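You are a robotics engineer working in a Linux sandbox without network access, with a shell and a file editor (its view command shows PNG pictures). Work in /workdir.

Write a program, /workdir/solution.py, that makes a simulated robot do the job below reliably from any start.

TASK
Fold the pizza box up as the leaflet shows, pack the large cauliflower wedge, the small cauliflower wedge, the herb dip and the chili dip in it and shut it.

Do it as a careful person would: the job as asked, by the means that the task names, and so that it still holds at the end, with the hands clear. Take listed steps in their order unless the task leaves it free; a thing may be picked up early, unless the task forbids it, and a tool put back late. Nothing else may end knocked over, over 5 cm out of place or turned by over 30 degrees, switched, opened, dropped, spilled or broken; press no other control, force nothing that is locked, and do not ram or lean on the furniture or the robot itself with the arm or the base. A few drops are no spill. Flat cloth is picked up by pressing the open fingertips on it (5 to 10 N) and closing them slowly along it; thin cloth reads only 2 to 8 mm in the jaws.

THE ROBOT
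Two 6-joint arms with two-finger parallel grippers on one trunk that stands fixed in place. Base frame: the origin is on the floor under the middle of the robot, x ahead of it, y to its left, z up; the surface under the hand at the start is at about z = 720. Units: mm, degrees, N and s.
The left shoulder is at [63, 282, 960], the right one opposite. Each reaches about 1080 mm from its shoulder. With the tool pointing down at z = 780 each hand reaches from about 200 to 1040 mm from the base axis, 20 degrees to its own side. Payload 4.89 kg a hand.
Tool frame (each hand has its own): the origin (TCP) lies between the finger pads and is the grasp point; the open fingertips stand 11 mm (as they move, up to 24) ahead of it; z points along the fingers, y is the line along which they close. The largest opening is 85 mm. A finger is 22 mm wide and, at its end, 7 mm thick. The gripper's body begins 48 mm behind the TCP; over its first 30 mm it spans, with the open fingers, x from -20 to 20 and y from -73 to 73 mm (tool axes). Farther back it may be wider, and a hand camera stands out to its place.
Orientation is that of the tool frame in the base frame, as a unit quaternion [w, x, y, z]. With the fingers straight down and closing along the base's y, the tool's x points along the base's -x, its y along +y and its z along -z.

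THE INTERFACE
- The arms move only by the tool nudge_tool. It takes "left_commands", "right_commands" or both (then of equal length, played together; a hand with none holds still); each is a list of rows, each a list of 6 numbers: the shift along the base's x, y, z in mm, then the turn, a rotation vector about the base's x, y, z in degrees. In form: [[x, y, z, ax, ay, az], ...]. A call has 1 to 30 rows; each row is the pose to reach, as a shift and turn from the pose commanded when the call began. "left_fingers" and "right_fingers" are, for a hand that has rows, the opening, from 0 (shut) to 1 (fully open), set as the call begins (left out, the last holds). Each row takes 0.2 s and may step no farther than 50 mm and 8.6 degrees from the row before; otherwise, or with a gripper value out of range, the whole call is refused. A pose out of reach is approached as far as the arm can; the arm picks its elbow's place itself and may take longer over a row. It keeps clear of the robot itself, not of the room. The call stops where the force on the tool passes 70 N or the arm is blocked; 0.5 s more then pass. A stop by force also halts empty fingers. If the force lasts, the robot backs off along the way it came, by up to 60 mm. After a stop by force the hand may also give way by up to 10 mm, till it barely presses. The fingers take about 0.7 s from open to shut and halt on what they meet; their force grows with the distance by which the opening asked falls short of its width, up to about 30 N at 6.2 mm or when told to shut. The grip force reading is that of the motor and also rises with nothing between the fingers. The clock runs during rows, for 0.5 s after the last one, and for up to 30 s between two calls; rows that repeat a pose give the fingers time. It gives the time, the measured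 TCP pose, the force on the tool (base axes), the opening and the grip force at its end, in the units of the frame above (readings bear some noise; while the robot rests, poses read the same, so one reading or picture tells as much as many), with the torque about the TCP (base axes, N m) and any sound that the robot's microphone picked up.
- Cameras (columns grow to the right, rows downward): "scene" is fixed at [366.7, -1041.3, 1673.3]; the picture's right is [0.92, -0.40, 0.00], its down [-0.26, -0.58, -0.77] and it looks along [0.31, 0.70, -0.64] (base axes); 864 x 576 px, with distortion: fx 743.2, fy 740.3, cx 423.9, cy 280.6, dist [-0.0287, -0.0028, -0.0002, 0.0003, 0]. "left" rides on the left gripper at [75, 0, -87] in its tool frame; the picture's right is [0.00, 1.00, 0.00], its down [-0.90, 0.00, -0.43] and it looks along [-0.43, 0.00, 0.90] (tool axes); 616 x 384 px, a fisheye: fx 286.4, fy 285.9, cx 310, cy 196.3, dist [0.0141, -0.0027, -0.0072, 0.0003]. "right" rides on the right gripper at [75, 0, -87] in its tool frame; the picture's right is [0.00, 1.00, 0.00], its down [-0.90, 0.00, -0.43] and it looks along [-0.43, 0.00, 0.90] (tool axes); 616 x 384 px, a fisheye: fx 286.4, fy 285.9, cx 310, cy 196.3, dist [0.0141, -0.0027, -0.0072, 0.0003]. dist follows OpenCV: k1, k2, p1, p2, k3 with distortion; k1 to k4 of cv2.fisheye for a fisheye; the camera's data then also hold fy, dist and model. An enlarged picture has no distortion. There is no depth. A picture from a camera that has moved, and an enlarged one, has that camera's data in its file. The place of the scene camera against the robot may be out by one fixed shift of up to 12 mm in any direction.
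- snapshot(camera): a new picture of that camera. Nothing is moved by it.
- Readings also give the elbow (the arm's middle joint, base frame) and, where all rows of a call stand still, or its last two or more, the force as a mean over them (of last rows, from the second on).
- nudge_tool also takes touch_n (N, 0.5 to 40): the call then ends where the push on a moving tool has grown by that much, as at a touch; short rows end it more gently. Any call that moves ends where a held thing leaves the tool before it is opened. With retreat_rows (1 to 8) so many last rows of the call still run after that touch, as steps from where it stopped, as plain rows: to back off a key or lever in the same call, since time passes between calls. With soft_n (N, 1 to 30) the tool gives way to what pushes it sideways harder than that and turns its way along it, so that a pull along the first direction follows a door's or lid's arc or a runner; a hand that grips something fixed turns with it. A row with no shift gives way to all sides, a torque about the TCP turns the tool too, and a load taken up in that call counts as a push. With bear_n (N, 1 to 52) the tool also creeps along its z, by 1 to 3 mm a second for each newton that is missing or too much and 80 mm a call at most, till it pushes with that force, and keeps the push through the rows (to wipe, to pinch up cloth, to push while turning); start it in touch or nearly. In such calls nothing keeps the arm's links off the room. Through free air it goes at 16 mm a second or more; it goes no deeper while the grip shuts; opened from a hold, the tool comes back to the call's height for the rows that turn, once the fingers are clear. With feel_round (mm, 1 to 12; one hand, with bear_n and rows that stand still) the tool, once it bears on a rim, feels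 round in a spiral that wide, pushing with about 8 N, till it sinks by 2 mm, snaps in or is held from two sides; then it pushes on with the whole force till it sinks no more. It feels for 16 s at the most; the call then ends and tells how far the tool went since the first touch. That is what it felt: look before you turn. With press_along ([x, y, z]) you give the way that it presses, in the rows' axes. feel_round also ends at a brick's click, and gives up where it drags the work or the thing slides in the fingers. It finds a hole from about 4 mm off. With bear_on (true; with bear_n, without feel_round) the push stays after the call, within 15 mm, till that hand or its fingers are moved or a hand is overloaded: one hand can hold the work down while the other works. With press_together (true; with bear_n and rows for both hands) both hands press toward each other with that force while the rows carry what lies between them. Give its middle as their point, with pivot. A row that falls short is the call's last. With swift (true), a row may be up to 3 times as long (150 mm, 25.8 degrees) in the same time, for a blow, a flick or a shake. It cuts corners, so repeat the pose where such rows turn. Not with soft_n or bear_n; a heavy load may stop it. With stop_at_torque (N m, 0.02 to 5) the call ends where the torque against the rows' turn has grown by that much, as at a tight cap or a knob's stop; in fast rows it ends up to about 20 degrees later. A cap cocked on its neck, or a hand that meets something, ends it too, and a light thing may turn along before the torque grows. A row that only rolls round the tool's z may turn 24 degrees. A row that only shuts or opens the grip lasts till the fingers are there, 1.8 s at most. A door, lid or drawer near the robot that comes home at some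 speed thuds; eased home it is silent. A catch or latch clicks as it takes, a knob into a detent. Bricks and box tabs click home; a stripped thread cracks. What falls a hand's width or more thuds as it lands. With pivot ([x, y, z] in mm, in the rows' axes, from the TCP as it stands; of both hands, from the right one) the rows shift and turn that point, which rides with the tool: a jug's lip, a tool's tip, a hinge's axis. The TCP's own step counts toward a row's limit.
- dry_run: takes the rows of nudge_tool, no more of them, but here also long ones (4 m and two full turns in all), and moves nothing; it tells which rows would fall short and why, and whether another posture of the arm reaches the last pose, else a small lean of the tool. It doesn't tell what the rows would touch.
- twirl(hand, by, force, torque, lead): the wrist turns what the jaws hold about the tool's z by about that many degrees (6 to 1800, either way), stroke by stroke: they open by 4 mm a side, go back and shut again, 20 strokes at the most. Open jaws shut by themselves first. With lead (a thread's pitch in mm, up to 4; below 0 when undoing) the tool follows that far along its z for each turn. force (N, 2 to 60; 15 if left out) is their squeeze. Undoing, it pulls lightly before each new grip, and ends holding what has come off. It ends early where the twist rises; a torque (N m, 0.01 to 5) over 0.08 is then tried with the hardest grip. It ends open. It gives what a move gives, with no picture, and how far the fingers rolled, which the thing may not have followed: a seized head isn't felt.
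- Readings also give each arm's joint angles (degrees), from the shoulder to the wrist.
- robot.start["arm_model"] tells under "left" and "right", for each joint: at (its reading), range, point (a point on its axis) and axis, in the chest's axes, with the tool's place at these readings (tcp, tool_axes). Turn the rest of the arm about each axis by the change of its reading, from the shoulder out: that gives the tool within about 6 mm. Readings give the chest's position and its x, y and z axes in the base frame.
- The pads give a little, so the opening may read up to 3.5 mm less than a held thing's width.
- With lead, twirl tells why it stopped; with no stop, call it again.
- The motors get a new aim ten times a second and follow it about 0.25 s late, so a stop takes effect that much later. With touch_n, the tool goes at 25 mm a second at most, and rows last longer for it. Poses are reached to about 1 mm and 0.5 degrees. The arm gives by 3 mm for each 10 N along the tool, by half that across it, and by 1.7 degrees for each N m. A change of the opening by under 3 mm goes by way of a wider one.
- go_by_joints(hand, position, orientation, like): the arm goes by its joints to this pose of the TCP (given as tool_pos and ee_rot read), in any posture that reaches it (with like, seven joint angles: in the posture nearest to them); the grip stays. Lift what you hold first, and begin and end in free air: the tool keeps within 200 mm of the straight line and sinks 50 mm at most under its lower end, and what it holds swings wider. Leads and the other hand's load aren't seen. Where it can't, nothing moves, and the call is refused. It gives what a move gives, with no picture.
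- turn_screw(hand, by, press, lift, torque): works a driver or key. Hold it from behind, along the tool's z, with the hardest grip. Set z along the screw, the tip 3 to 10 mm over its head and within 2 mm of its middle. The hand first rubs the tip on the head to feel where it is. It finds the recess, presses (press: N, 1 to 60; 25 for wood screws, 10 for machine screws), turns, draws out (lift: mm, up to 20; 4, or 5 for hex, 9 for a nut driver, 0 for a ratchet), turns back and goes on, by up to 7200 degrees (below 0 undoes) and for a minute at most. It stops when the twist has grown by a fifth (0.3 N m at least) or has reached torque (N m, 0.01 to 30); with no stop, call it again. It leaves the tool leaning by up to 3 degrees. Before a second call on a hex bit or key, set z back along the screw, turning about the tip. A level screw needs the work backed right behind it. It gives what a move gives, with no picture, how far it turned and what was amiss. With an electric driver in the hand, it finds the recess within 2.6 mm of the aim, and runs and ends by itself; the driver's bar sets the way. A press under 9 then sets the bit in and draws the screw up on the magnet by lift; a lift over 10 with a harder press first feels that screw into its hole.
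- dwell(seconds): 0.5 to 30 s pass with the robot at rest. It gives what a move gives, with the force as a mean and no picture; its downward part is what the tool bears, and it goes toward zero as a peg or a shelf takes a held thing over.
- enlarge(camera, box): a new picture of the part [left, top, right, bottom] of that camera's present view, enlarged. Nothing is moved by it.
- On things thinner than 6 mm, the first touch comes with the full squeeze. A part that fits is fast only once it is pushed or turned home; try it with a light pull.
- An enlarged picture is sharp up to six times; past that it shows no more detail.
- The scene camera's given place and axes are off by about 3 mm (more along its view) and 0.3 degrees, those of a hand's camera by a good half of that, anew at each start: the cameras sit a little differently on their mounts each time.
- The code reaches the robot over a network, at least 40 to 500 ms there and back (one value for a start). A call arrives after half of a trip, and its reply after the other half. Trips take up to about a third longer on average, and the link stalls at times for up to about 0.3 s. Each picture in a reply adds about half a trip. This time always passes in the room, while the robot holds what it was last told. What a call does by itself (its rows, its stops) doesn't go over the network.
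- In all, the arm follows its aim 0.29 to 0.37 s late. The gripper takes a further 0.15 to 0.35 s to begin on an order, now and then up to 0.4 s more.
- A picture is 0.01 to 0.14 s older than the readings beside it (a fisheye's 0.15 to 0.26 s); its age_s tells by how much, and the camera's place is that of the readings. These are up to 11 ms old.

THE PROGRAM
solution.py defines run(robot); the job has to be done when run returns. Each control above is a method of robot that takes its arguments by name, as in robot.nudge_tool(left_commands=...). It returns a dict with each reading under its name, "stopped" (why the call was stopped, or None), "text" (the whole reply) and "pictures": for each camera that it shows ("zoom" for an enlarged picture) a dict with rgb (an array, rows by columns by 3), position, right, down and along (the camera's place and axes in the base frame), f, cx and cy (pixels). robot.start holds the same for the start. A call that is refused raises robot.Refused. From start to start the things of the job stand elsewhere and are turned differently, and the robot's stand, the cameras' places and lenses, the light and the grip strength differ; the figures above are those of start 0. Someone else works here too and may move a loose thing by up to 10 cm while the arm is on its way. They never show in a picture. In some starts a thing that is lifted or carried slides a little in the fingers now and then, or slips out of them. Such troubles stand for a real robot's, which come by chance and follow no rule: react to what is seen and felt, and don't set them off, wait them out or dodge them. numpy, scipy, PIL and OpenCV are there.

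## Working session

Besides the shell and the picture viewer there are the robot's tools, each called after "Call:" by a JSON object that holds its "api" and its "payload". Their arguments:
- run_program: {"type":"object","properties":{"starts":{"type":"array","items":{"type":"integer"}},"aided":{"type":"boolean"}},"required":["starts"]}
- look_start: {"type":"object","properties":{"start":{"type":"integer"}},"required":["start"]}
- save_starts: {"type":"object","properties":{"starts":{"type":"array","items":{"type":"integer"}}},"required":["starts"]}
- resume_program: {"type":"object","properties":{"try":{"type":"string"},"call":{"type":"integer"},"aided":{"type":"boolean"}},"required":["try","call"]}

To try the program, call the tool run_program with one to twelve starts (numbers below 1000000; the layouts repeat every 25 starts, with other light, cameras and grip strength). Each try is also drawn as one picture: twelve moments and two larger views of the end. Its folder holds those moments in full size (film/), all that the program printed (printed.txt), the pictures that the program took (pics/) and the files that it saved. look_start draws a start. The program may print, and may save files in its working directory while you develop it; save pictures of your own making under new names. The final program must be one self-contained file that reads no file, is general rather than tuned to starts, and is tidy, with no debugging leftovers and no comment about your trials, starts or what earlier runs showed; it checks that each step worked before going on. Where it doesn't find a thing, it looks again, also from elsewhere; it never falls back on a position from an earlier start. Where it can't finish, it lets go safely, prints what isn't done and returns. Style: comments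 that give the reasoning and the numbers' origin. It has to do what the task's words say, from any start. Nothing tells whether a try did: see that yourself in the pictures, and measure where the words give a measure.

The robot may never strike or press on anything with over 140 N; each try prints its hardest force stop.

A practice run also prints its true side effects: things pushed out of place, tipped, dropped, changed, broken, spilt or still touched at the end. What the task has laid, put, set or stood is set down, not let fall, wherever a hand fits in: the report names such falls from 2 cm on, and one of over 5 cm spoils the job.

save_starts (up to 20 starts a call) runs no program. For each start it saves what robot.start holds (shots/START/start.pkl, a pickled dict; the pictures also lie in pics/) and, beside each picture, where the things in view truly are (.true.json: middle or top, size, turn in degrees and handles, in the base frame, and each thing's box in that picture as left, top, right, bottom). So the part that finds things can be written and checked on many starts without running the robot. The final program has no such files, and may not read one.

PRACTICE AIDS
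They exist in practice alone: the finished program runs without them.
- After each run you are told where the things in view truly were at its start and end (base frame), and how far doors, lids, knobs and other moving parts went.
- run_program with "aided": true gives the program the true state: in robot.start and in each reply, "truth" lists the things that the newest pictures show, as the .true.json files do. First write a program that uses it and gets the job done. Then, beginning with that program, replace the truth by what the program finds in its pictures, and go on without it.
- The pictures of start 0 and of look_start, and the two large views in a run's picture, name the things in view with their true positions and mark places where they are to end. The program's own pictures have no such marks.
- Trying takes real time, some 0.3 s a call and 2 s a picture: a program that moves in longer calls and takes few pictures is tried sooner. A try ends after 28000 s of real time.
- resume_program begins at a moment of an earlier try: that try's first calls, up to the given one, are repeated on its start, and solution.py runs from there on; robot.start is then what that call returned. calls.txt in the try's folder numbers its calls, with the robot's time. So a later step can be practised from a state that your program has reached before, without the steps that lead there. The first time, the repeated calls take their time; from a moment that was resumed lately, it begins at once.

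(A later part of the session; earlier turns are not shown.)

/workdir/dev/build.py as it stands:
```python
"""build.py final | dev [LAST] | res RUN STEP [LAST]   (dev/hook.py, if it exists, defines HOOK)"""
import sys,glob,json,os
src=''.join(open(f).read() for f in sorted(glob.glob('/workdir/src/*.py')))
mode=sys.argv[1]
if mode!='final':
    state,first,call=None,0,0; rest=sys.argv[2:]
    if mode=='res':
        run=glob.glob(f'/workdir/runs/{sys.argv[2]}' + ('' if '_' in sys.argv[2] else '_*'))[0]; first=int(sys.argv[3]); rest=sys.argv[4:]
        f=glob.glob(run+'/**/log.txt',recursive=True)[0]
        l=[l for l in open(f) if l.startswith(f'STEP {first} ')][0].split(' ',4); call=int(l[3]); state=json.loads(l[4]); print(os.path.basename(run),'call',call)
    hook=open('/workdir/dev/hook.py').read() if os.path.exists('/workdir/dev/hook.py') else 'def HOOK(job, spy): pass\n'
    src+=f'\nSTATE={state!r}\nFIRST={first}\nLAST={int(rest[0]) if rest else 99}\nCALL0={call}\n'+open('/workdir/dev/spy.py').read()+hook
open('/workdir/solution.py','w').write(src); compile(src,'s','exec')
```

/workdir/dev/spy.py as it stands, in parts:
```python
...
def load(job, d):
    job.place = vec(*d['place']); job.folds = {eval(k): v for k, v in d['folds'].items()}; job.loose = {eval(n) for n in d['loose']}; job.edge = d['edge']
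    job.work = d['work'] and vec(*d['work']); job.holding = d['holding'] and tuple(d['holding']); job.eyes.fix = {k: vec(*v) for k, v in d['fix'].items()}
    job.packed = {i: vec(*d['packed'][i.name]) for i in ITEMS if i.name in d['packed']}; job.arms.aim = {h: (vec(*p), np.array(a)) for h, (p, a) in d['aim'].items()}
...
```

```bash
cd /workdir && cat src/50_pack.py; cat dev/spy.py
```

```text
class Job(Folder):
    """Packing and shutting."""

    FLOOR = 4     # height of the pan's floor; the box's is 1 mm lower
    PASS = 80     # lift that takes a thing over a wall, with 25 mm to spare for a drooping stem
    ZONE = (-88, -90), (88, 86)   # the part of the base that the wings and the flap leave free

    def __init__(self, robot):
        super().__init__(robot)
        self.found = {}     # item: its place in the base frame, as last seen
        self.packed = {}    # item: its place in the box frame
        self.taken = None   # the item in the left hand and the pose at which it was picked up

    # ---- finding the things

    def in_box(self, place):
        return vec(*self.to_box(vec(*place[:2], TABLE))[:2], place[2] - self.place[2])

    def in_base(self, place):
        return vec(*self.to_base((*place[:2], 0))[:2], place[2] + self.place[2])

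    def outlines(self, but):
        """Base-frame outlines of all things whose place is known, but one."""
        places = {**self.found, **{item: self.in_base(p) for item, p in self.packed.items()}}
        return [item.outline(place) for item, place in places.items() if item is not but]

    def spot(self, view, item, middle, reach):
        low = np.maximum(middle[:2] - reach, (self.edge - 30, -np.inf))
        # What shows is a dip's lid, and a wedge's whole body.
        z = TABLE + self.FLOOR + (18 if item.round else 11)
        return self.eyes.spot(view, item, low, middle[:2] + reach, z, self.outlines(item))

    def identify(self, view, items, middle):
        """Match the items in turn, each away from those before it: their places and total score."""
        self.found, total = {}, 0
        for item in items:
            place, score = self.spot(view, item, middle, vec(320, 240))
            if place is not None:
                self.found[item], total = place, total + score
        return self.found, total

    def survey(self, item):
        """Look for the things still to pack: to the left of the box, in it, and round about."""
        wanted = [other for other in ITEMS if other not in self.packed]
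        alike = [other for other in wanted if other.colour is item.colour]
        best = {}
        self.rise((LEFT,))
        for u, v, yaw in ((130, 410, -90), (0, 20, -90), (180, 480, -90), (40, 270, -90),
                          (120, 400, 0), (150, 150, 0)):
            self.go(LEFT, self.at((u, v, 250), yaw), gap=OPEN, rest=2, slack=150)
            view = self.arms.picture(LEFT)
            # One wedge can pass for the other, so both must be seen, and either gets first choice.
            found, _ = max((self.identify(view, wanted[::order], self.to_base((u, v, 0)))
                            for order in (1, -1)[:len(alike)]), key=lambda match: match[1])
            if item in found and len(found) > len(best):
                best = found
            if all(other in best for other in alike):
                break
        self.found = best
        if item not in best:
            raise Trouble('it is nowhere to be seen')

    def recheck(self, item, slack):
        """See from where the hand stands that the item is still at its place, and refine that."""
        self.arms.wait(0.5)   # the picture is up to 0.26 s older than the hand's pose
        place, _ = self.spot(self.arms.picture(LEFT), item, self.found[item], 90)
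        if place is None or norm(place[:2] - self.found[item][:2]) > slack:
            raise Trouble('it has been moved')
        self.found[item] = place
        return place

    # ---- picking and putting

    @staticmethod
    def fingers(waist, yaw, gap, thick, wide):
        """Level outline points of both fingers, `thick` behind their pads, for a grasp."""
        points = [(a * wide / 2, b * (gap / 2 + thick)) for a in (-1, 0, 1) for b in (-1, 1)]
        return waist + np.array(points) @ rot(0, 0, yaw)[:2, :2].T

    def grasp(self, item, place):
        """The best way to take the item: its cost, yaw, point and lean, in the box frame."""
        u, v, head = self.in_box(place)
        waist = vec(u, v) + polar(item.waist, head)
        lean = self.leaning_in(waist)
        others = [np.float32([self.to_box(vec(*point, TABLE))[:2] for point in outline])
                  for outline in self.outlines(item)]
        ways = []
        for yaw in range(-135, 45, 15) if item.round else [(head + 135) % 180 - 135]:
            room = min([-cv2.pointPolygonTest(o, tuple(map(float, p)), True) for o in others
                        for p in self.fingers(waist, yaw, item.width + 14, 5, 22)] + [8])
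            # At the height of the walls' tops the knuckles stand 31 mm out behind the pads.
            knuckles = np.abs(self.fingers(waist, yaw, item.width + 14, 31, 40)).max(1)
            inside = max(abs(u), abs(v)) < 104
            walls = max(0, knuckles.max() - 100 if inside else 110 - knuckles.min())
            # Room for the fingers counts most; next come level fingertips and a short turn.
            askew = abs(lean @ polar(1, yaw + 90))
            cost = 5 * (8 - room) + 3 * walls + 2 * askew + abs(yaw + 90) / 45
            ways.append((cost, yaw, waist, lean))
        return min(ways, key=lambda way: way[0])

    def slot(self, item, head):
        """The free place nearest to the item's own slot: (u, v, the hand's yaw).  head is the
        item's heading against the hand's yaw."""
        taken = np.ones((400, 400), np.uint8)
        for other, place in self.packed.items():
            cv2.fillPoly(taken, [np.round(other.outline(place)[:, ::-1] + 200).astype(np.int32)], 0)
        room = cv2.distanceTransform(taken, cv2.DIST_L2, 5)
        middles = grid((-66, -66), (67, 67), 2, 0)[..., :2].reshape(-1, 1, 2)
        best = np.inf, None
        # The knuckles must pass between the walls, whose inner faces are 100 mm from the middle.
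        for yaw, extra in ((-90, 0), (0, 25)):
            waist = polar(item.waist, yaw + head)
            body = middles + rim(item.outline(vec(0, 0, yaw + head)))[0][:, :2]
            hand = middles + self.fingers(waist, yaw, item.width + 7, 9, 22)
            knuckles = middles + self.fingers(waist, yaw, item.width + 7, 31, 40)
            cells = np.round(np.hstack([middles, body, hand]) + 200).astype(int)
            clear = room[cells[..., 0], cells[..., 1]].min(1)
            fits = ((clear > 1.5) & (abs(knuckles) < 98.5).all((1, 2))
                    & ((body > self.ZONE[0]) & (body < self.ZONE[1])).all((1, 2)))
            cost = norm(middles[:, 0] - item.slot, axis=1) + 3 * np.maximum(0, 6 - clear) + extra
            cost[~fits] = np.inf
            if cost.min() < best[0]:
                best = cost.min(), (*middles[cost.argmin(), 0], yaw)
        if best[1] is None:
            raise Trouble('there is no room for it in the box')
        return best[1]

    def has(self, item):
        """Whether the left hand's fingers, told to close 12 mm further, stand at the item's width.
        The pads give by about 2 mm."""
        return abs(self.arms.gap(LEFT) - item.width + 2) < 7

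    def pick(self, item):
        """Take the item after a last look from close above.  Returns its place in the box and the
        hand's pose for setting it down there."""
        def pose():
            # Leaning along its closing line, the hand has one fingertip lower than the other.
            low = item.width / 2 * sin(abs(lean @ polar(1, yaw + 90)))
            z = self.FLOOR + max(item.tips, low + 1.5)
            return self.at((*waist, z), yaw, lean, tip(item.width))

        _, yaw, waist, lean = self.grasp(item, self.found[item])
        self.over(LEFT, raised(pose(), 90), OPEN)
        place = self.recheck(item, 20)
        _, yaw, waist, lean = self.grasp(item, place)
        head = self.in_box(place)[2] - yaw
        u, v, end_yaw = self.slot(item, head)
        self.go(LEFT, *[raised(pose(), height) for height in (90, 90, 55, 36, 26)],
                gap=item.width + 14, rest=2)
        self.recheck(item, 10)
        if self.go(LEFT, pose(), step=5, touch_n=4):
            if self.arms.pose(LEFT)[0][2] > pose()[0][2] + 7:
                raise Trouble('a finger came down on something')
            self.go(LEFT, self.shifted(LEFT, 0, 0, 4))
        self.arms.grip(LEFT, item.width - 12)
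        if not self.has(item):
            raise Trouble('it is not in the fingers')
        self.taken, self.arms.carrying = (item, self.arms.aim[LEFT]), True
        target = vec(u, v, end_yaw + head)
        end = target[:2] + polar(item.waist, target[2])
        # The pads square the thing to themselves, so only the lean across them is kept.
        end_lean = self.leaning_in(end, polar(lean @ polar(1, yaw), end_yaw))
        tips = self.where(LEFT, tip(item.width))[2] - 1
        return target, self.at((*end, tips), end_yaw, end_lean, tip(item.width))

    def set_down(self, pose, highest):
        """Lower what the left hand holds till it stands, then open a little and rise."""
        self.go(LEFT, raised(pose, 45), raised(pose, 30), raised(pose, 23), step=25)
        stands = self.go(LEFT, raised(pose, -10), step=4, touch_n=3)
        if not stands or self.arms.pose(LEFT)[0][2] > pose[0][2] + highest:
            raise Trouble('it did not come to stand on the base')
        self.arms.carrying, self.taken = False, None
        self.arms.grip(LEFT, self.arms.gap(LEFT) + 8)
        self.go(LEFT, self.shifted(LEFT, 0, 0, 12), self.shifted(LEFT, 0, 0, 80), step=25)

    def is_inside(self, item, place):
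        """Whether it lies clear of the lid's wings and flap, which need 6 mm at the walls."""
        outline = item.outline(place)
        return bool(((outline > vec(*self.ZONE[0]) - 5) & (outline < vec(*self.ZONE[1]) + 7)).all())

    def carry(self, item, target, end):
        """Take the item to its place.  It travels low, so that it would not fall far, and rises
        only to pass the front wall, which is 58 mm high."""
        start = self.arms.aim[LEFT]
        path = [raised(start, 12)]
        if self.in_box(self.found[item])[1] > 200:
            before = end[0] + self.axes() @ vec(0, 185 - target[1], 0), end[1]
            path += [raised(start, 40), raised(before, 42)]
        self.go(LEFT, *path, step=25, turn=6, rest=1)
        place = self.place
        if self.locate([self.arms.picture(RIGHT)]) and norm(self.place - place) > 8:
            raise Trouble('the box has been moved')
        self.place = place
        self.go(LEFT, self.lifted(LEFT, end[0][2] - TABLE + self.PASS), raised(end, self.PASS),
                step=25, turn=6, rest=1)
        if not self.has(item):
            raise Trouble('it slipped out of the fingers')

    def look_in(self):
        """Find the box from straight above, where the left camera sees all of its base."""
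        return self.look(LEFT, v={LEFT: 20}, yaws=ACROSS)[0]

    def pack(self, item):
        """Find the item, put it in the box and see that it lies there."""
        if self.holding or self.where(RIGHT, tip(0))[1] > -300:
            self.rise((LEFT, RIGHT))
            self.go(RIGHT, self.viewpoint(RIGHT, -380))
        self.look_in()
        self.survey(item)
        place = self.in_box(self.found[item])
        # A thing that has slipped into the box is put right if the fingers can get round it.
        if self.is_inside(item, place) and (norm(place[:2] - item.slot) < 12
                                            or self.grasp(item, self.found[item])[0] > 30):
            self.packed[item] = place
            return
        target, end = self.pick(item)
        self.carry(item, target, end)
        # It may have slid down in the fingers by up to 14 mm; another thing's top is 20 mm up.
        self.set_down(end, 15)
        del self.found[item]
        place, _ = self.spot(self.look_in(), item, self.in_base(target), 80)
        if place is None or not self.is_inside(item, self.in_box(place)):
            raise Trouble('it does not lie where it was put')
        self.packed[item] = self.in_box(place)

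    # ---- step 9

    def raise_lid(self):
        """Set the back wall's crease again, so that the lid stays off the table by itself."""
        self.pinch_flap()
        # The shares of the bend differ from those in back_up, now that the flap is creased.
        self.carry_lid((3, 6, 56), (10, 11, 52), (20, 12, 50), (35, 12, 48), (50, 12, 47),
                       (65, 12, 46), (77, 12, 46), (88, 14, 44), rest=3)
        self.arms.wait(5)
        self.carry_lid((65, 12, 46), (45, 4, 55), (26, 0, 59), rest=2)
        self.drop_flap(26, 0, 59)
        # Its own weight takes the lid a little lower.
        self.folds.update(back=21, lid=6)
        self.loose |= {'back', 'lid'}

    def astride(self, lean, lower=(-108.5, 45)):
        """The open right hand round the box's back corner: the lower fingertip backs the wall, and
        the upper one brings the lid down as the hand rights itself (55 degrees open at a lean of
        60, 17 at 25, shut at 9)."""
        return self.at((0, *vec(*lower) + polar(OPEN / 2, lean)), 0, (0, -lean), tip(OPEN))

    def behind(self, v, z, lean=63):
        return self.at((0, v, z), 0, (0, -lean), tip(0) + (0, 7, 0))

    def swing_lid(self):
        """Get the shut fingers under the lid's end, push it upright and open them round the
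        corner.  The finger must lie low, or the lid slides off it."""
        self.go(RIGHT, self.behind(-400, max(190, self.top() + 40), 15), self.behind(-420, 120, 45),
                self.behind(-395, 70), self.behind(*lid_point(10, 0, 178, 1.5)), gap=0, rest=1)
        self.folds.update(back=60, lid=30)
        self.go(RIGHT, *[self.behind(*lid_point(*p, 1.5)) for p in (
            (20, 0, 178), (32, 2, 180), (45, 6, 180), (58, 12, 175), (70, 18, 150), (78, 22, 110))],
            step=22)
        lower = lid_point(78, 24, 105, 4) - polar(OPEN, 62)
        self.go(RIGHT, self.astride(62, lower), gap=OPEN, step=12)
        self.go(RIGHT, self.astride(62, (-118, 48)), self.astride(60), step=15)
        self.go(RIGHT, self.astride(45), turn=4, rest=2)
        # The creases alone push back with 2 to 3 N; much more is a wing on top of a side wall.
        if norm(self.force(RIGHT)) > 12:
            raise Trouble('a wing does not go in')

    def tuck(self, depth):
        """Bend the flap in to v = depth, behind the front wall's inner face at 97, lower the lid
        and press it home.  Tells whether it went home."""
        def pose(v, z):
            return self.at((0, v, z), -90, (0, 10), tip(55) - (11, 0, 0))

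        if self.holding:
            self.arms.unload(LEFT)
            self.holding = None
        self.go(LEFT, self.shifted(LEFT, 0, 30, 0), pose(140, 66), gap=55, step=20)
        self.go(RIGHT, self.astride(25), turn=4, rest=2)
        self.go(LEFT, pose(depth, 65), step=8, rest=2)
        self.go(RIGHT, self.astride(14), turn=2, rest=2)
        self.go(LEFT, pose(125, 68), step=10)
        self.over(LEFT, self.at((0, 75, 100), -90, (0, 10), tip(55)), 55, height=135)
        # A flap that is inside lets the lid down to the walls' height without force.
        self.go(LEFT, self.shifted(LEFT, 0, 0, -41.5), step=5, touch_n=12)
        return self.where(LEFT, tip(55))[2] < 62

    def shut(self):
        """Step 9.  The box counts as shut if it is seen so with both hands off it."""
        def lid():
            return self.folds.get('back', 0), self.folds.get('lid', 0)

        if 'lid' in self.loose:
            # Let go before it was shut, the lid may have come to rest anywhere.
            self.look(LEFT, RIGHT, measure={'back': range(0, 91, 6), 'lid': range(0, 91, 6)})
        # A lid that leans over the box already leaves no room for a hand on the front wall.
        if sum(lid()) < 120:
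            # The packed box is shut where it lies: its base has no room for a sliding finger.
            self.hold(LEFT, 103, z=58.5, force=22, slack=np.inf)
        for _ in range(3):
            # The finger needs 65 mm under the lid's end.
            if lid_point(*lid(), 203)[1] > 65:
                break
            self.raise_lid()
            self.look(RIGHT, measure={'back': range(0, 51, 5)})
        else:
            raise Trouble('the lid falls back on the table')
        self.swing_lid()
        for depth in (93, 89, 85):
            if self.tuck(depth):
                break
            self.go(LEFT, self.shifted(LEFT, 0, 0, 50), self.shifted(LEFT, 0, 60, 50), step=15)
        else:
            raise Trouble('the flap does not go in')
        self.arms.wait(6)
        self.go(RIGHT, self.shifted(RIGHT, 0, -10, 40), step=10)
        self.go(LEFT, self.shifted(LEFT, 0, 0, 40), step=10)
        self.folds.update(back=89, lid=91, flap=88)
        self.loose.clear()
        self.rise((LEFT, RIGHT))
        self.arms.wait(3)
        self.look(LEFT, RIGHT, measure={'lid': (91, 84, 77, 70, 55, 40)})
        if self.folds['lid'] < 88:
            self.loose |= {'back', 'lid'}
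            raise Trouble('the lid springs open')

    # ---- all of it

    def let_go(self):
        """Put back what is carried, open the hands and lift them clear."""
        if self.taken:
            (item, start), self.taken, self.arms.carrying = self.taken, None, False
            self.arms.wait(1)
            if self.has(item):
                self.go(LEFT, self.lifted(LEFT, start[0][2] - TABLE + self.PASS),
                        raised(start, self.PASS), step=25)
                self.set_down(start, 25)
        for hand in (LEFT, RIGHT):
            position, axes = self.arms.aim[hand]
            depth = TABLE + self.top() + 50 - position[2]
            if depth > 0 and not (self.holding and self.holding[0] == hand):
                self.arms.grip(hand, min(OPEN, self.arms.gap(hand) + 12))
                # A leaning hand may have card above it, so it backs out along its fingers.
                back = min(170, -depth / axes[2, 2]) * axes[:, 2]
                self.go(hand, (position - back, axes), step=20, slack=150)
        self.rise((LEFT, RIGHT))

    def steps(self):
        """What is to be done, in the task's order: (name, action, number of tries)."""
        return [('lay the blank out', self.set_out, 3),
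                ('fold the sides up', self.sides, 3),
                ('fold the ears in', self.ears, 3),
                ('fold and lock the front wall', self.front, 3),
                ('raise the back wall', self.back_up, 4),
                ("fold the lid's wings and flap", self.lid_parts, 3),
                *[(f'pack the {item.name}', partial(self.pack, item), 6) for item in ITEMS],
                ('shut the box', self.shut, 3)]

    def attempt(self, name, action, tries):
        """Try a step till it works.  Each step starts by looking, so it can simply be redone."""
        for _ in range(tries):
            try:
                action()
                return True
            except Trouble as trouble:
                print(f'Could not {name}: {trouble}.')
            try:
                self.let_go()
            except Trouble as trouble:
                print(f'Letting go: {trouble}.')
        return False


def run(robot):
    job = Job(robot)
    steps = job.steps()
    for done, step in enumerate(steps):
        if not job.attempt(*step):
            print('Not done: ' + '; '.join(name for name, _, _ in steps[done:]) + '.')
            return
    print('The box is folded, packed and shut.')

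# ---------------- development only
import sys, json, traceback
np.set_printoptions(precision=1, suppress=True, linewidth=220)
class Spy:
    def __init__(s, robot):
        s.r = robot; s.start = robot.start; s.Refused = robot.Refused; s.n = CALL0; s.f = open('log.txt', 'w'); s.prev = {}; s.job = None; s.T = {}; s.fits = []; s.rows = []; s.step = 0
    def log(s, t): s.f.write(t + '\n'); s.f.flush()
    def who(s):
        out = []; f = sys._getframe(2)
        while f and f.f_code.co_name not in ('attempt', 'run'):
            if f.f_code.co_name not in ('move', 'go', '<lambda>', '<listcomp>', 'call'): out.append(f.f_code.co_name)
            f = f.f_back
        return '<'.join(out[:3])
    def truth(s, r):
        T = {t['name'].replace('pizza box ', ''): t for t in r.get('truth') or []}
        if not T: return
        s.T.update(T); b = T.get('pizza box', {})
        ab = lambda n: ''.join(w[0] for w in n.split()).upper() + ('d' if n == 'lid' else '')
        ch = ' '.join(f"{ab(n)}={t['now']:.1f}" for n, t in sorted(T.items()) if 'now' in t and 'door' not in n and abs(t['now'] - s.prev.get(n, 0)) > 0.6)
        s.prev.update({n: t['now'] for n, t in T.items() if 'now' in t})
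        for n, t in T.items():
            if ('wedge' in n or 'dip' in n or 'pan' in n) and (t['centre'], t['yaw'], t['tilt']) != s.prev.get(n):
                s.prev[n] = (t['centre'], t['yaw'], t['tilt']); ch += f" {n[:7]}{s.prev[n]}"
        s.log(f"      TRUE box {b.get('centre')} {round(b['yaw'] % 360 - 180) if b else ''} tilt {b.get('tilt')} | {ch}")
    def __getattr__(s, name):
        def call(**kw):
            r = getattr(s.r, name)(**kw); s.n += 1; j = s.job
            t = f"#{s.n} {r.get('t', 0):.0f}s {s.who()}"
            if name == 'nudge_tool':
                for h in (LEFT, RIGHT):
                    if h + '_commands' in kw:
                        p = vec(*r[h + '_tool_pos']); aim = j.arms.aim[h][0] + kw[h + '_commands'][-1][:3]
                        s.rows += [(s.step, s.who(), h, j.to_box(j.arms.aim[h][0] + c[:3]), j.axes().T @ rot(*c[3:]) @ j.arms.aim[h][1], j.place.copy()) for c in kw[h + '_commands']]
                        t += f" {h[0].upper()}{j.to_box(p)} e{(p - aim) @ j.axes()} F{vec(*r[h + '_contact_force']) @ j.axes()} g{r[h + '_finger_gap']}"
                st = r['stopped'] or ''; t += ' TOUCH' if 'as was asked' in st else ' ' + st[:110]
            if name == 'nudge_tool' and any(w in r['text'] for w in ('short', 'reach')): t += ' TEXT ' + ' '.join(l for l in r['text'].split('\n') if 'short' in l or 'reach' in l)[:400] + str([k for k in r if not k.startswith(('left', 'right', 'chest'))]) + str(r['left_joint angles']) + str(r['right_joint angles'])
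            if name == 'dwell': t += f" gL{r['left_finger_gap']} gR{r['right_finger_gap']}"
            if r.get('heard'): t += f" HEARD {r['heard']}"
            s.log(t.replace('  ', ' ').replace('[ ', '['))
            if name == 'snapshot': s.truth(r)
            return r
        return call
def dump(job):
    f = lambda d: {repr(k): float(v) for k, v in d.items()}
    return dict(place=job.place.tolist(), folds=f(job.folds), loose=[repr(n) for n in job.loose], edge=job.edge and float(job.edge), work=None if job.work is None else job.work.tolist(), holding=job.holding,
                fix={k: v.tolist() for k, v in job.eyes.fix.items()}, packed={i.name: p.tolist() for i, p in job.packed.items()},
                aim={h: (p.tolist(), a.tolist()) for h, (p, a) in job.arms.aim.items()})
def load(job, d):
    job.place = vec(*d['place']); job.folds = {eval(k): v for k, v in d['folds'].items()}; job.loose = {eval(n) for n in d['loose']}; job.edge = d['edge']
    job.work = d['work'] and vec(*d['work']); job.holding = d['holding'] and tuple(d['holding']); job.eyes.fix = {k: vec(*v) for k, v in d['fix'].items()}
    job.packed = {i: vec(*d['packed'][i.name]) for i in ITEMS if i.name in d['packed']}; job.arms.aim = {h: (vec(*p), np.array(a)) for h, (p, a) in d['aim'].items()}
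def run(robot):
    spy = Spy(robot); job = spy.job = Job(spy)
    if STATE: load(job, STATE)
    loc, fit, spot = job.locate, job.eyes.fit, job.eyes.spot
    def fit2(*a, **k):
        r = fit(*a, **k); spy.fits.append(r); spy.tally = r[2]
        if k.get('cameras'): spy.log(f"      CAL {r[0]} {spy.tally} {job.eyes.fix[LEFT][:3]} {job.eyes.fix[LEFT][3:].round(2).tolist()} {job.eyes.fix[RIGHT][:3]} {job.eyes.fix[RIGHT][3:].round(2).tolist()}")
        return r
    def loc2(*a, **k):
        spy.fits = []; ok = loc(*a, **k); n = len(spy.fits) // 2; b = max((spy.fits[n - 1], spy.fits[-1]), key=lambda r: r[2][0]); spy.tally = b[2]; sh = lambda n: n if isinstance(n, str) else n[0] + ''.join('-+'[x > 0] for x in n[1:])
        spy.log(f"      SEEN {'' if ok else 'FAILED'} {job.place} {spy.tally} " + ' '.join(f'{sh(n)}={v:.0f}' for n, v in b[1].items() if n in job.loose or (len(a) > 1 and a[1] and n in a[1]))); return ok
    def spot2(view, item, *a, **k):
        p = spot(view, item, *a, **k); spy.log(f"      SPOT {item.name[:7]} {p[0]} {p[1]:.2f}"); return p
    job.locate, job.eyes.fit, job.eyes.spot = loc2, fit2, spot2
    HOOK(job, spy)
    for i, step in enumerate(job.steps()):
        if not FIRST <= i <= LAST: continue
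        spy.step = i; spy.log(f'STEP {i} call {spy.n} ' + json.dumps(dump(job)))
        if not job.attempt(*step):
            print('FAILED', step[0]); break
    else:
        print('ok'); spy.log(f'STEP {min(i, LAST) + 1} call {spy.n} ' + json.dumps(dump(job)))
    import pickle; pickle.dump(spy.rows, open('rows.pkl', 'wb'))
```

```bash
cd /workdir; sed -n 125,171p runs/065_start19/calls.txt | head -5; ls runs/065_start19/pics | tail
```

```text
125 338.9 s nudge_tool
126 340.1 s nudge_tool
127 342.7 s nudge_tool
128 344.9 s nudge_tool
129 348.8 s dwell
148_left.json
148_left.png
180_left.json
180_left.png
181_right.json
181_right.png
188_right.json
188_right.png
204_right.json
204_right.png
```

```bash
cd /workdir
sed -i "s/if 'short' in l or 'reach' in l)\[:400\]/if 'short' in l or 'reach' in l)[:700]/" dev/spy.py && python3 dev/build.py dev 4
```

```text
(no output)
```

Call:
{"api": "run_program", "payload": {"starts": [19], "aided": true}}

```text
start 19: the program ran to its end; ended at 450 s after 172 calls; force stops 0; side effects: none; picture: runs/066_start19/film.png
truly, at the start (base frame, mm): pizza box middle [814.0, -38.0, 721.0], turned 174.0 degrees; large cauliflower wedge middle [979.0, 245.0, 734.0], turned -110.0 degrees; pizza box inside top [814.0, -40.0, 723.0], turned 174.0 degrees; small cauliflower wedge middle [1061.0, 212.0, 734.0], turned 70.0 degrees; herb dip middle [904.0, 315.0, 734.0], turned -110.0 degrees; chili dip middle [876.0, 239.0, 734.0], turned -110.0 degrees; door lever middle [539.0, 622.0, 1021.0], turned to -0.0 degrees (shut 0.0, open 40.0); pizza box right back ear middle [671.0, -156.0, 721.0], turned to 0.0 degrees (shut 90.0, open 0.0); pizza box right side middle [686.0, -24.0, 721.0], turned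 to 0.0 degrees (shut 90.0, open 0.0); pizza box right lid wing middle [666.0, -290.0, 721.0], turned to 0.0 degrees (shut 90.0, open 0.0); pizza box back wall middle [799.0, -172.0, 721.0], turned to -0.0 degrees (shut 90.0, open 0.0); pizza box right front ear middle [701.0, 108.0, 721.0], turned to -0.0 degrees (shut 90.0, open 0.0); door middle [250.0, 622.0, 999.0], turned to 0.0 degrees (shut 0.0, open 100.0); pizza box lid middle [785.0, -300.0, 721.0], turned to 0.0 degrees (shut 90.0, open 0.0)
truly, at the end (base frame, mm): pizza box middle [722.0, -75.0, 722.0], turned -180.0 degrees; large cauliflower wedge middle [979.0, 245.0, 734.0], turned -110.0 degrees; pizza box inside top [722.0, -77.0, 723.0], turned -180.0 degrees; small cauliflower wedge middle [1061.0, 212.0, 734.0], turned 70.0 degrees; herb dip middle [904.0, 315.0, 734.0], turned -110.0 degrees; chili dip middle [876.0, 239.0, 734.0], turned -110.0 degrees; pizza box back wall middle [722.0, -209.0, 722.0], turned to -0.1 degrees (shut 90.0, open 0.0); pizza box lid middle [723.0, -338.0, 721.0], turned to 0.1 degrees (shut 90.0, open 0.0); pizza box right back ear middle [650.0, -181.0, 749.0], turned to 85.6 degrees (shut 90.0, open 0.0); pizza box left back ear middle [795.0, -180.0, 749.0], turned to 86.4 degrees (shut 90.0, open 0.0); pizza box left lid wing middle [842.0, -342.0, 722.0], turned to 0.2 degrees (shut 90.0, open 0.0); pizza box right lid wing middle [604.0, -342.0, 722.0], turned to 0.2 degrees (shut 90.0, open 0.0); pizza box lid flap middle [723.0, -457.0, 737.0], turned to 41.0 degrees (shut 90.0, open 0.0); pizza box left side middle [824.0, -75.0, 749.0], turned to 89.8 degrees (shut 90.0, open 0.0); pizza box right side middle [620.0, -75.0, 749.0], turned to 89.8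 degrees (shut 90.0, open 0.0); pizza box wall top middle [722.0, 28.0, 776.0], turned to 94.8 degrees (shut 90.0, open 0.0)
truly, parts that move: door lever turns from 0 (shut) to 40 (open) degrees: -0 at the start, -0 to -0 on the way, -0 at the end; pizza box right back ear turns from 90 (shut) to 0 (open) degrees: 0 at the start, -27.9 to 145.7 on the way, 85.6 at the end; pizza box right side turns from 90 (shut) to 0 (open) degrees: 0 at the start, 0 to 146.7 on the way, 89.8 at the end; pizza box right lid wing turns from 90 (shut) to 0 (open) degrees: 0 at the start, 0 to 0.3 on the way, 0.2 at the end; pizza box back wall turns from 90 (shut) to 0 (open) degrees: -0 at the start, -0.8 to 0.4 on the way, -0.1 at the end; pizza box right front ear turns from 90 (shut) to 0 (open) degrees: -0 at the start, -27.9 to 146.7 on the way, 89.6 at the end; door turns from 0 (shut) to 100 (open) degrees: 0 at the start, 0 to 0 on the way, 0 at the end; pizza box lid turns from 90 (shut) to 0 (open) degrees: 0 at the start, -0.2 to 0.2 on the way, 0.1 at the end
Could not raise the back wall: a pose is out of reach.
Could not raise the back wall: a pose is out of reach.
Could not raise the back wall: a pose is out of reach.
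Could not raise the back wall: a pose is out of reach.
FAILED raise the back wall
```

```bash
cd /workdir && grep -n "" runs/066_start19/log.txt | sed -n '/STEP 4/,$p' | cut -c1-900 | tail -45
```

```text
183:STEP 4 call 145 {"place": [722.4969160366063, -74.93669687521017, 0.0008674370753750289], "folds": {"('ear', -1, -1)": 87.0, "('ear', -1, 1)": 87.0, "('side', -1)": 90.0, "('ear', 1, -1)": 87.0, "('ear', 1, 1)": 87.0, "('side', 1)": 90.0, "'inner'": 90.0, "'front'": 90.0, "'top'": 90.0}, "loose": [], "edge": 639.1, "work": [719.1, -75.0, 0.0], "holding": null, "fix": {"left": [-0.46763061006115186, 1.8997526941482972, -0.20625018001957454, -0.10984272531294985, 0.05253278524709753, 0.02076933426292093], "right": [0.1965073121916923, 1.78968072337327, -2.2031582332697326, -0.1677755152448297, -0.0011158149289784498, -0.04897759594968091]}, "packed": {}, "aim": {"left": [[764.8887094167873, 53.6433355517521, 955.45], [[-0.999999540841626, -0.0008172575582128163, -0.0005004064554211964], [-0.0008177575538592633, 0.9999991658448911, 0.0009997910306011987], [0.0004995889512282028, 0.00100
184:#146 392s hold<back_up R[42.3 -329.8 235.3] e[-0.2 1.2 0.3] F[-0.2 0.8 -0.6] g85.1 
185:#147 397s over<hold<back_up L[ 0.3 -187.5  89.2] e[0.3 0.1 1.2] F[-0. -0.3 -0.3] g55.3 
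186:#148 403s feel<hold<back_up L[ 0.1 -186.6  25.5] e[0.  1. 17.2] F[-0. -0.1 0.1] g55.3 TOUCH
187:#149 406s bear<hold<back_up L[ 1. -187.4  23.7] e[0.9 0.2 -1.8] F[-6.4 4.9 39.7] g59.5 
188:#150 408s look<hold<back_up R[42.1 -330.7 235.7] e[-0.4 0.3 0.7] F[0.1 0.3 -0.3] g85.1 
189:#151 0s picture<look<hold
190:      TRUE box [722.0, -75.0, 722.0] 0 tilt 0 | RS=89.8
191:      SEEN  [722.7 -75.7  -0.1] [225 309] 
192:#152 412s over<lift_edge<bend R[ 0.1 -375.6  23.7] e[0.1 0.1 0.4] F[0.3 0. 0.4] g85.1 
193:#153 414s feel<lift_edge<bend R[-0.6 -375.5  13.2] e[-0.6 0.1 7.8] F[1.2 0.3 0.8] g85.1 TOUCH
194:#154 415s lift_edge<bend<back_up R[-0.4 -369.6  13.1] e[-0.4 -1.  0.9] F[-0.3 -0.2 2.8] g85.1 
195:#155 417s lift_edge<bend<back_up R[-0.3 -368.8  12.8] e[-0.3 -1.7 0.6] F[-0.1 -1.5 2.6] g85.1 
196:#156 419s lift_edge<bend<back_up R[-0.3 -368.6  12.7] e[-0.3 -3.  0.5] F[-0.6 -6.7 2.6] g85.5 
197:#157 420s lift_edge<bend<back_up R[-0.2 -368.5  12.6] e[-0.2 -4.4 0.4] F[-1.5 -9.8 3.5] g85.5 
198:#158 424s lift_edge<bend<back_up R[-0.1 -354.3  45.1] e[-0.1 -4.7 3.3] F[-1.9 -13.4  8.6] g85.5 
199:#159 425s bend<back_up R[-0.1 -375.2  15.8] e[-0.1 -0.5 0.5] F[0.3 0.5 -0.2] g85.2 
200:#160 429s bend<back_up R[ 0. -334.6  45.7] e[0. -0.2 -0.5] F[-2. -2.2 -1.3] g85.2 
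201:#161 432s wait<bend<back_up gL59.5 gR85.2
202:#162 434s bend<back_up R[-0.5 -378.2 103.1] e[-0.5 -0. -0.2] F[-0.1 -0.4 0.2] g85.2 
203:#163 436s rise<look<back_up R[-0. -378.8 119.8] e[0.1 -0.6 -0.2] F[0.1 0. -0.6] g85.2 
204:#164 438s look<back_up R[42.3 -319.5 235.4] e[0. 0.5 0.4] F[-0.6 -0.  0.2] g85.2 
205:#165 0s picture<look<back_up
206:      TRUE box [722.0, -75.0, 722.0] 0 tilt 0 | LF=41.0
207:      SEEN  [723.1 -75.3  -0. ] [228 288] flap=40
208:#166 442s unload<rise<hold L[-0.1 -186.5  26.6] e[0.3 0.7 -5.1] F[0.1 0.8 -0.1] g63.9 stopped in row 7 (left hand): the held thing left the tool; the commanded pose is now the measured one
209:#167 443s unload<rise<hold L[-0.8 -187.2  32. ] e[-0.4 0.  0.3] F[0.2 0.1 -0.5] g55.7 
210:#168 445s rise<hold<back_up L[-0. -186.3 119.8] e[0.5 0.9 -0.2] F[0.8 0.6 -0.4] g55.7 
211:#169 447s hold<back_up R[43.1 -200.5 235.8] e[1.2 -40.5  0.8] F[3.2 -4.5 1.1] g84.7 TEXT right hand out of reach, approached as far as the arm can: row 4 (row 4: the arm would meet the other arm; short by 39.0 mm and 0.0 degrees)['stopped', 'text', 't', 'truth', 'pictures'][32.3, 66.4, 0.0, 38.4, 120.0, 68.6, -54.4][0.7, 33.4, 0.0, 73.8, 107.1, 89.7, 1.1]
212:#170 448s hold<back_up R[43.4 -200.2 235.6] e[1.5 -40.2  0.6] F[3.2 -3.3 0.9] g84.7 TEXT right hand out of reach, approached as far as the arm can: row 1 (row 1: the arm would meet the other arm; short by 41.0 mm and 1.0 degrees)['stopped', 'text', 't', 'truth', 'pictures'][32.3, 66.4, 0.0, 38.2, 119.9, 68.5, -54.4][0.7, 33.5, 0.0, 73.8, 107.1, 89.7, 1.1]
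213:#171 449s hold<back_up R[43.4 -200.2 235.6] e[1.5 -40.2  0.6] F[3.4 -3.4 1.7] g84.7 TEXT right hand out of reach, approached as far as the arm can: row 1 (row 1: the arm would meet the other arm; short by 40.0 mm and 1.0 degrees)['stopped', 'text', 't', 'truth', 'pictures'][32.3, 66.4, 0.0, 38.2, 119.9, 68.5, -54.4][0.7, 33.5, 0.0, 73.8, 107.1, 89.7, 1.1]
214:#172 450s hold<back_up R[43.4 -200.2 235.6] e[1.5 -40.2  0.6] F[3.6 -3.6 1.1] g84.7 TEXT right hand out of reach, approached as far as the arm can: row 1 (row 1: the arm would meet the other arm; short by 40.0 mm and 1.0 degrees)['stopped', 'text', 't', 'truth', 'pictures'][32.3, 66.4, 0.0, 38.2, 119.9, 68.5, -54.4][0.7, 33.5, 0.0, 73.8, 107.1, 89.7, 1.1]
```

```bash
cd /workdir && cat dev/reach.py | head -50; grep -h "hold<back_up R" runs/063_start*/log.txt runs/062_start51/log.txt | cut -c1-200; ls runs/06[0-6]*/rows.pkl; python3 - <<'EOF'
import pickle,glob
d=pickle.load(open(sorted(glob.glob('/workdir/shots/*/start.pkl'))[0],'rb'))
import json
print(json.dumps(d['arm_model']['left'],default=str)[:1800])
EOF
```

```text
"""margin of reach (mm) and joint 6 for a UR-like arm"""
import numpy as np
def margin(hand,p,A):
    sg=1 if hand=='left' else -1
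    z=A[:,2]; W=p-242*z-np.array([60,420*sg,960]); r=np.hypot(W[0],W[1]); d4=134
    # the wrist lies d4 to the inner side of the arm's plane
    pan=np.arctan2(W[1],W[0])+sg*np.arcsin(d4/r); f=np.array([np.cos(pan),np.sin(pan),0]); n=np.array([-np.sin(pan),np.cos(pan),0])
    a5=np.cross(n,z); a5/=np.linalg.norm(a5); a5*=-1 if a5@np.cross(n,[0,0,-1.])<0 and False else 1
    a5*= np.sign(np.cross(n,[0,0,-1.])@f)
    J=W-100*a5
    return 817-np.hypot(J@f,J[2])
#154 386s hold<back_up R[55. -331.8 236. ] e[-0. -0.8 1. ] F[-0.1 -0.  0.5] g85.2 
#158 401s look<hold<back_up R[54.8 -331.3 235.8] e[-0.2 -0.3 0.8] F[-0.7 0.1 -0.7] g85.2 
#178 438s hold<back_up R[54.6 -162.1 235. ] e[-0.4 -2.1 0. ] F[-0.1 -0.3 -0.9] g85.3 
#182 451s look<hold<back_up R[54.3 -160.9 234.4] e[-0.7 -0.9 -0.6] F[-0.6 -0.1 0.1] g85.3 
#142 369s hold<back_up R[56.1 -331.2 235. ] e[1.1 -0.2 0. ] F[-0.1 -0.2 0.6] g85.1 
#146 384s look<hold<back_up R[54.6 -331.6 234.9] e[-0.4 -0.6 -0.1] F[-0.9 -0.5 0.1] g85.1 
#165 423s hold<back_up R[56.3 -161.4 233.6] e[1.3 -1.4 -1.4] F[-0.1 -0.1 0.4] g85.3 
#169 436s look<hold<back_up R[55.9 -160.1 234.3] e[0.9 -0.1 -0.7] F[0.5 0.1 0.4] g85.3 
#143 366s hold<back_up R[56. -332. 235.] e[1. -1. 0.] F[-0.8 0.4 -0.6] g85.3 
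#147 380s look<hold<back_up R[55.1 -331.8 235. ] e[0.1 -0.8 0. ] F[0.1 -0.6 0. ] g85.3 
#167 419s hold<back_up R[56.2 -162.2 233.4] e[1.2 -2.2 -1.6] F[-0.1 -0.6 -0.3] g85.1 
#171 432s look<hold<back_up R[55.4 -160.3 233.6] e[0.4 -0.3 -1.4] F[-0.3 1.  0.5] g85.1 
runs/060_start31/rows.pkl
runs/060_start32/rows.pkl
runs/060_start33/rows.pkl
runs/060_start34/rows.pkl
runs/060_start35/rows.pkl
runs/060_start36/rows.pkl
runs/060_start50/rows.pkl
runs/060_start51/rows.pkl
runs/060_start52/rows.pkl
runs/060_start53/rows.pkl
runs/062_start51/rows.pkl
runs/063_start36/rows.pkl
runs/063_start51/rows.pkl
runs/066_start19/rows.pkl
{"at": [-1.45, 7.62, 0.0, 96.38, 104.01, 90.0, -1.47], "range": [[-170.0, 170.0], [-95.0, 112.0], [0.0, 0.0], [2.0, 164.0], [-66.0, 273.0], [-170.0, 170.0], [-175.0, 175.0]], "point": [[60.0, 420.0, 0.0], [63.5, 282.0, 0.0], [63.5, 282.0, 0.0], [116.6, 414.4, 421.2], [496.8, 424.1, 326.4], [500.0, 297.1, 326.4], [600.0, 299.6, 226.4]], "axis": [[0.0, 0.0, -1.0], [-0.0253, 0.9997, 0.0], [0.0, 0.0, 0.0], [-0.0253, 0.9997, 0.0], [0.0253, -0.9997, 0.0], [0.9997, 0.0253, 0.0], [0.0, 0.0, 1.0]], "slides": [false, false, false, false, false, false, false], "tcp": [600.0, 299.6, 84.3], "tool_axes": [[-1.0, 0.0004, 0.0], [0.0004, 1.0, 0.0], [0.0, 0.0, -1.0]]}
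```

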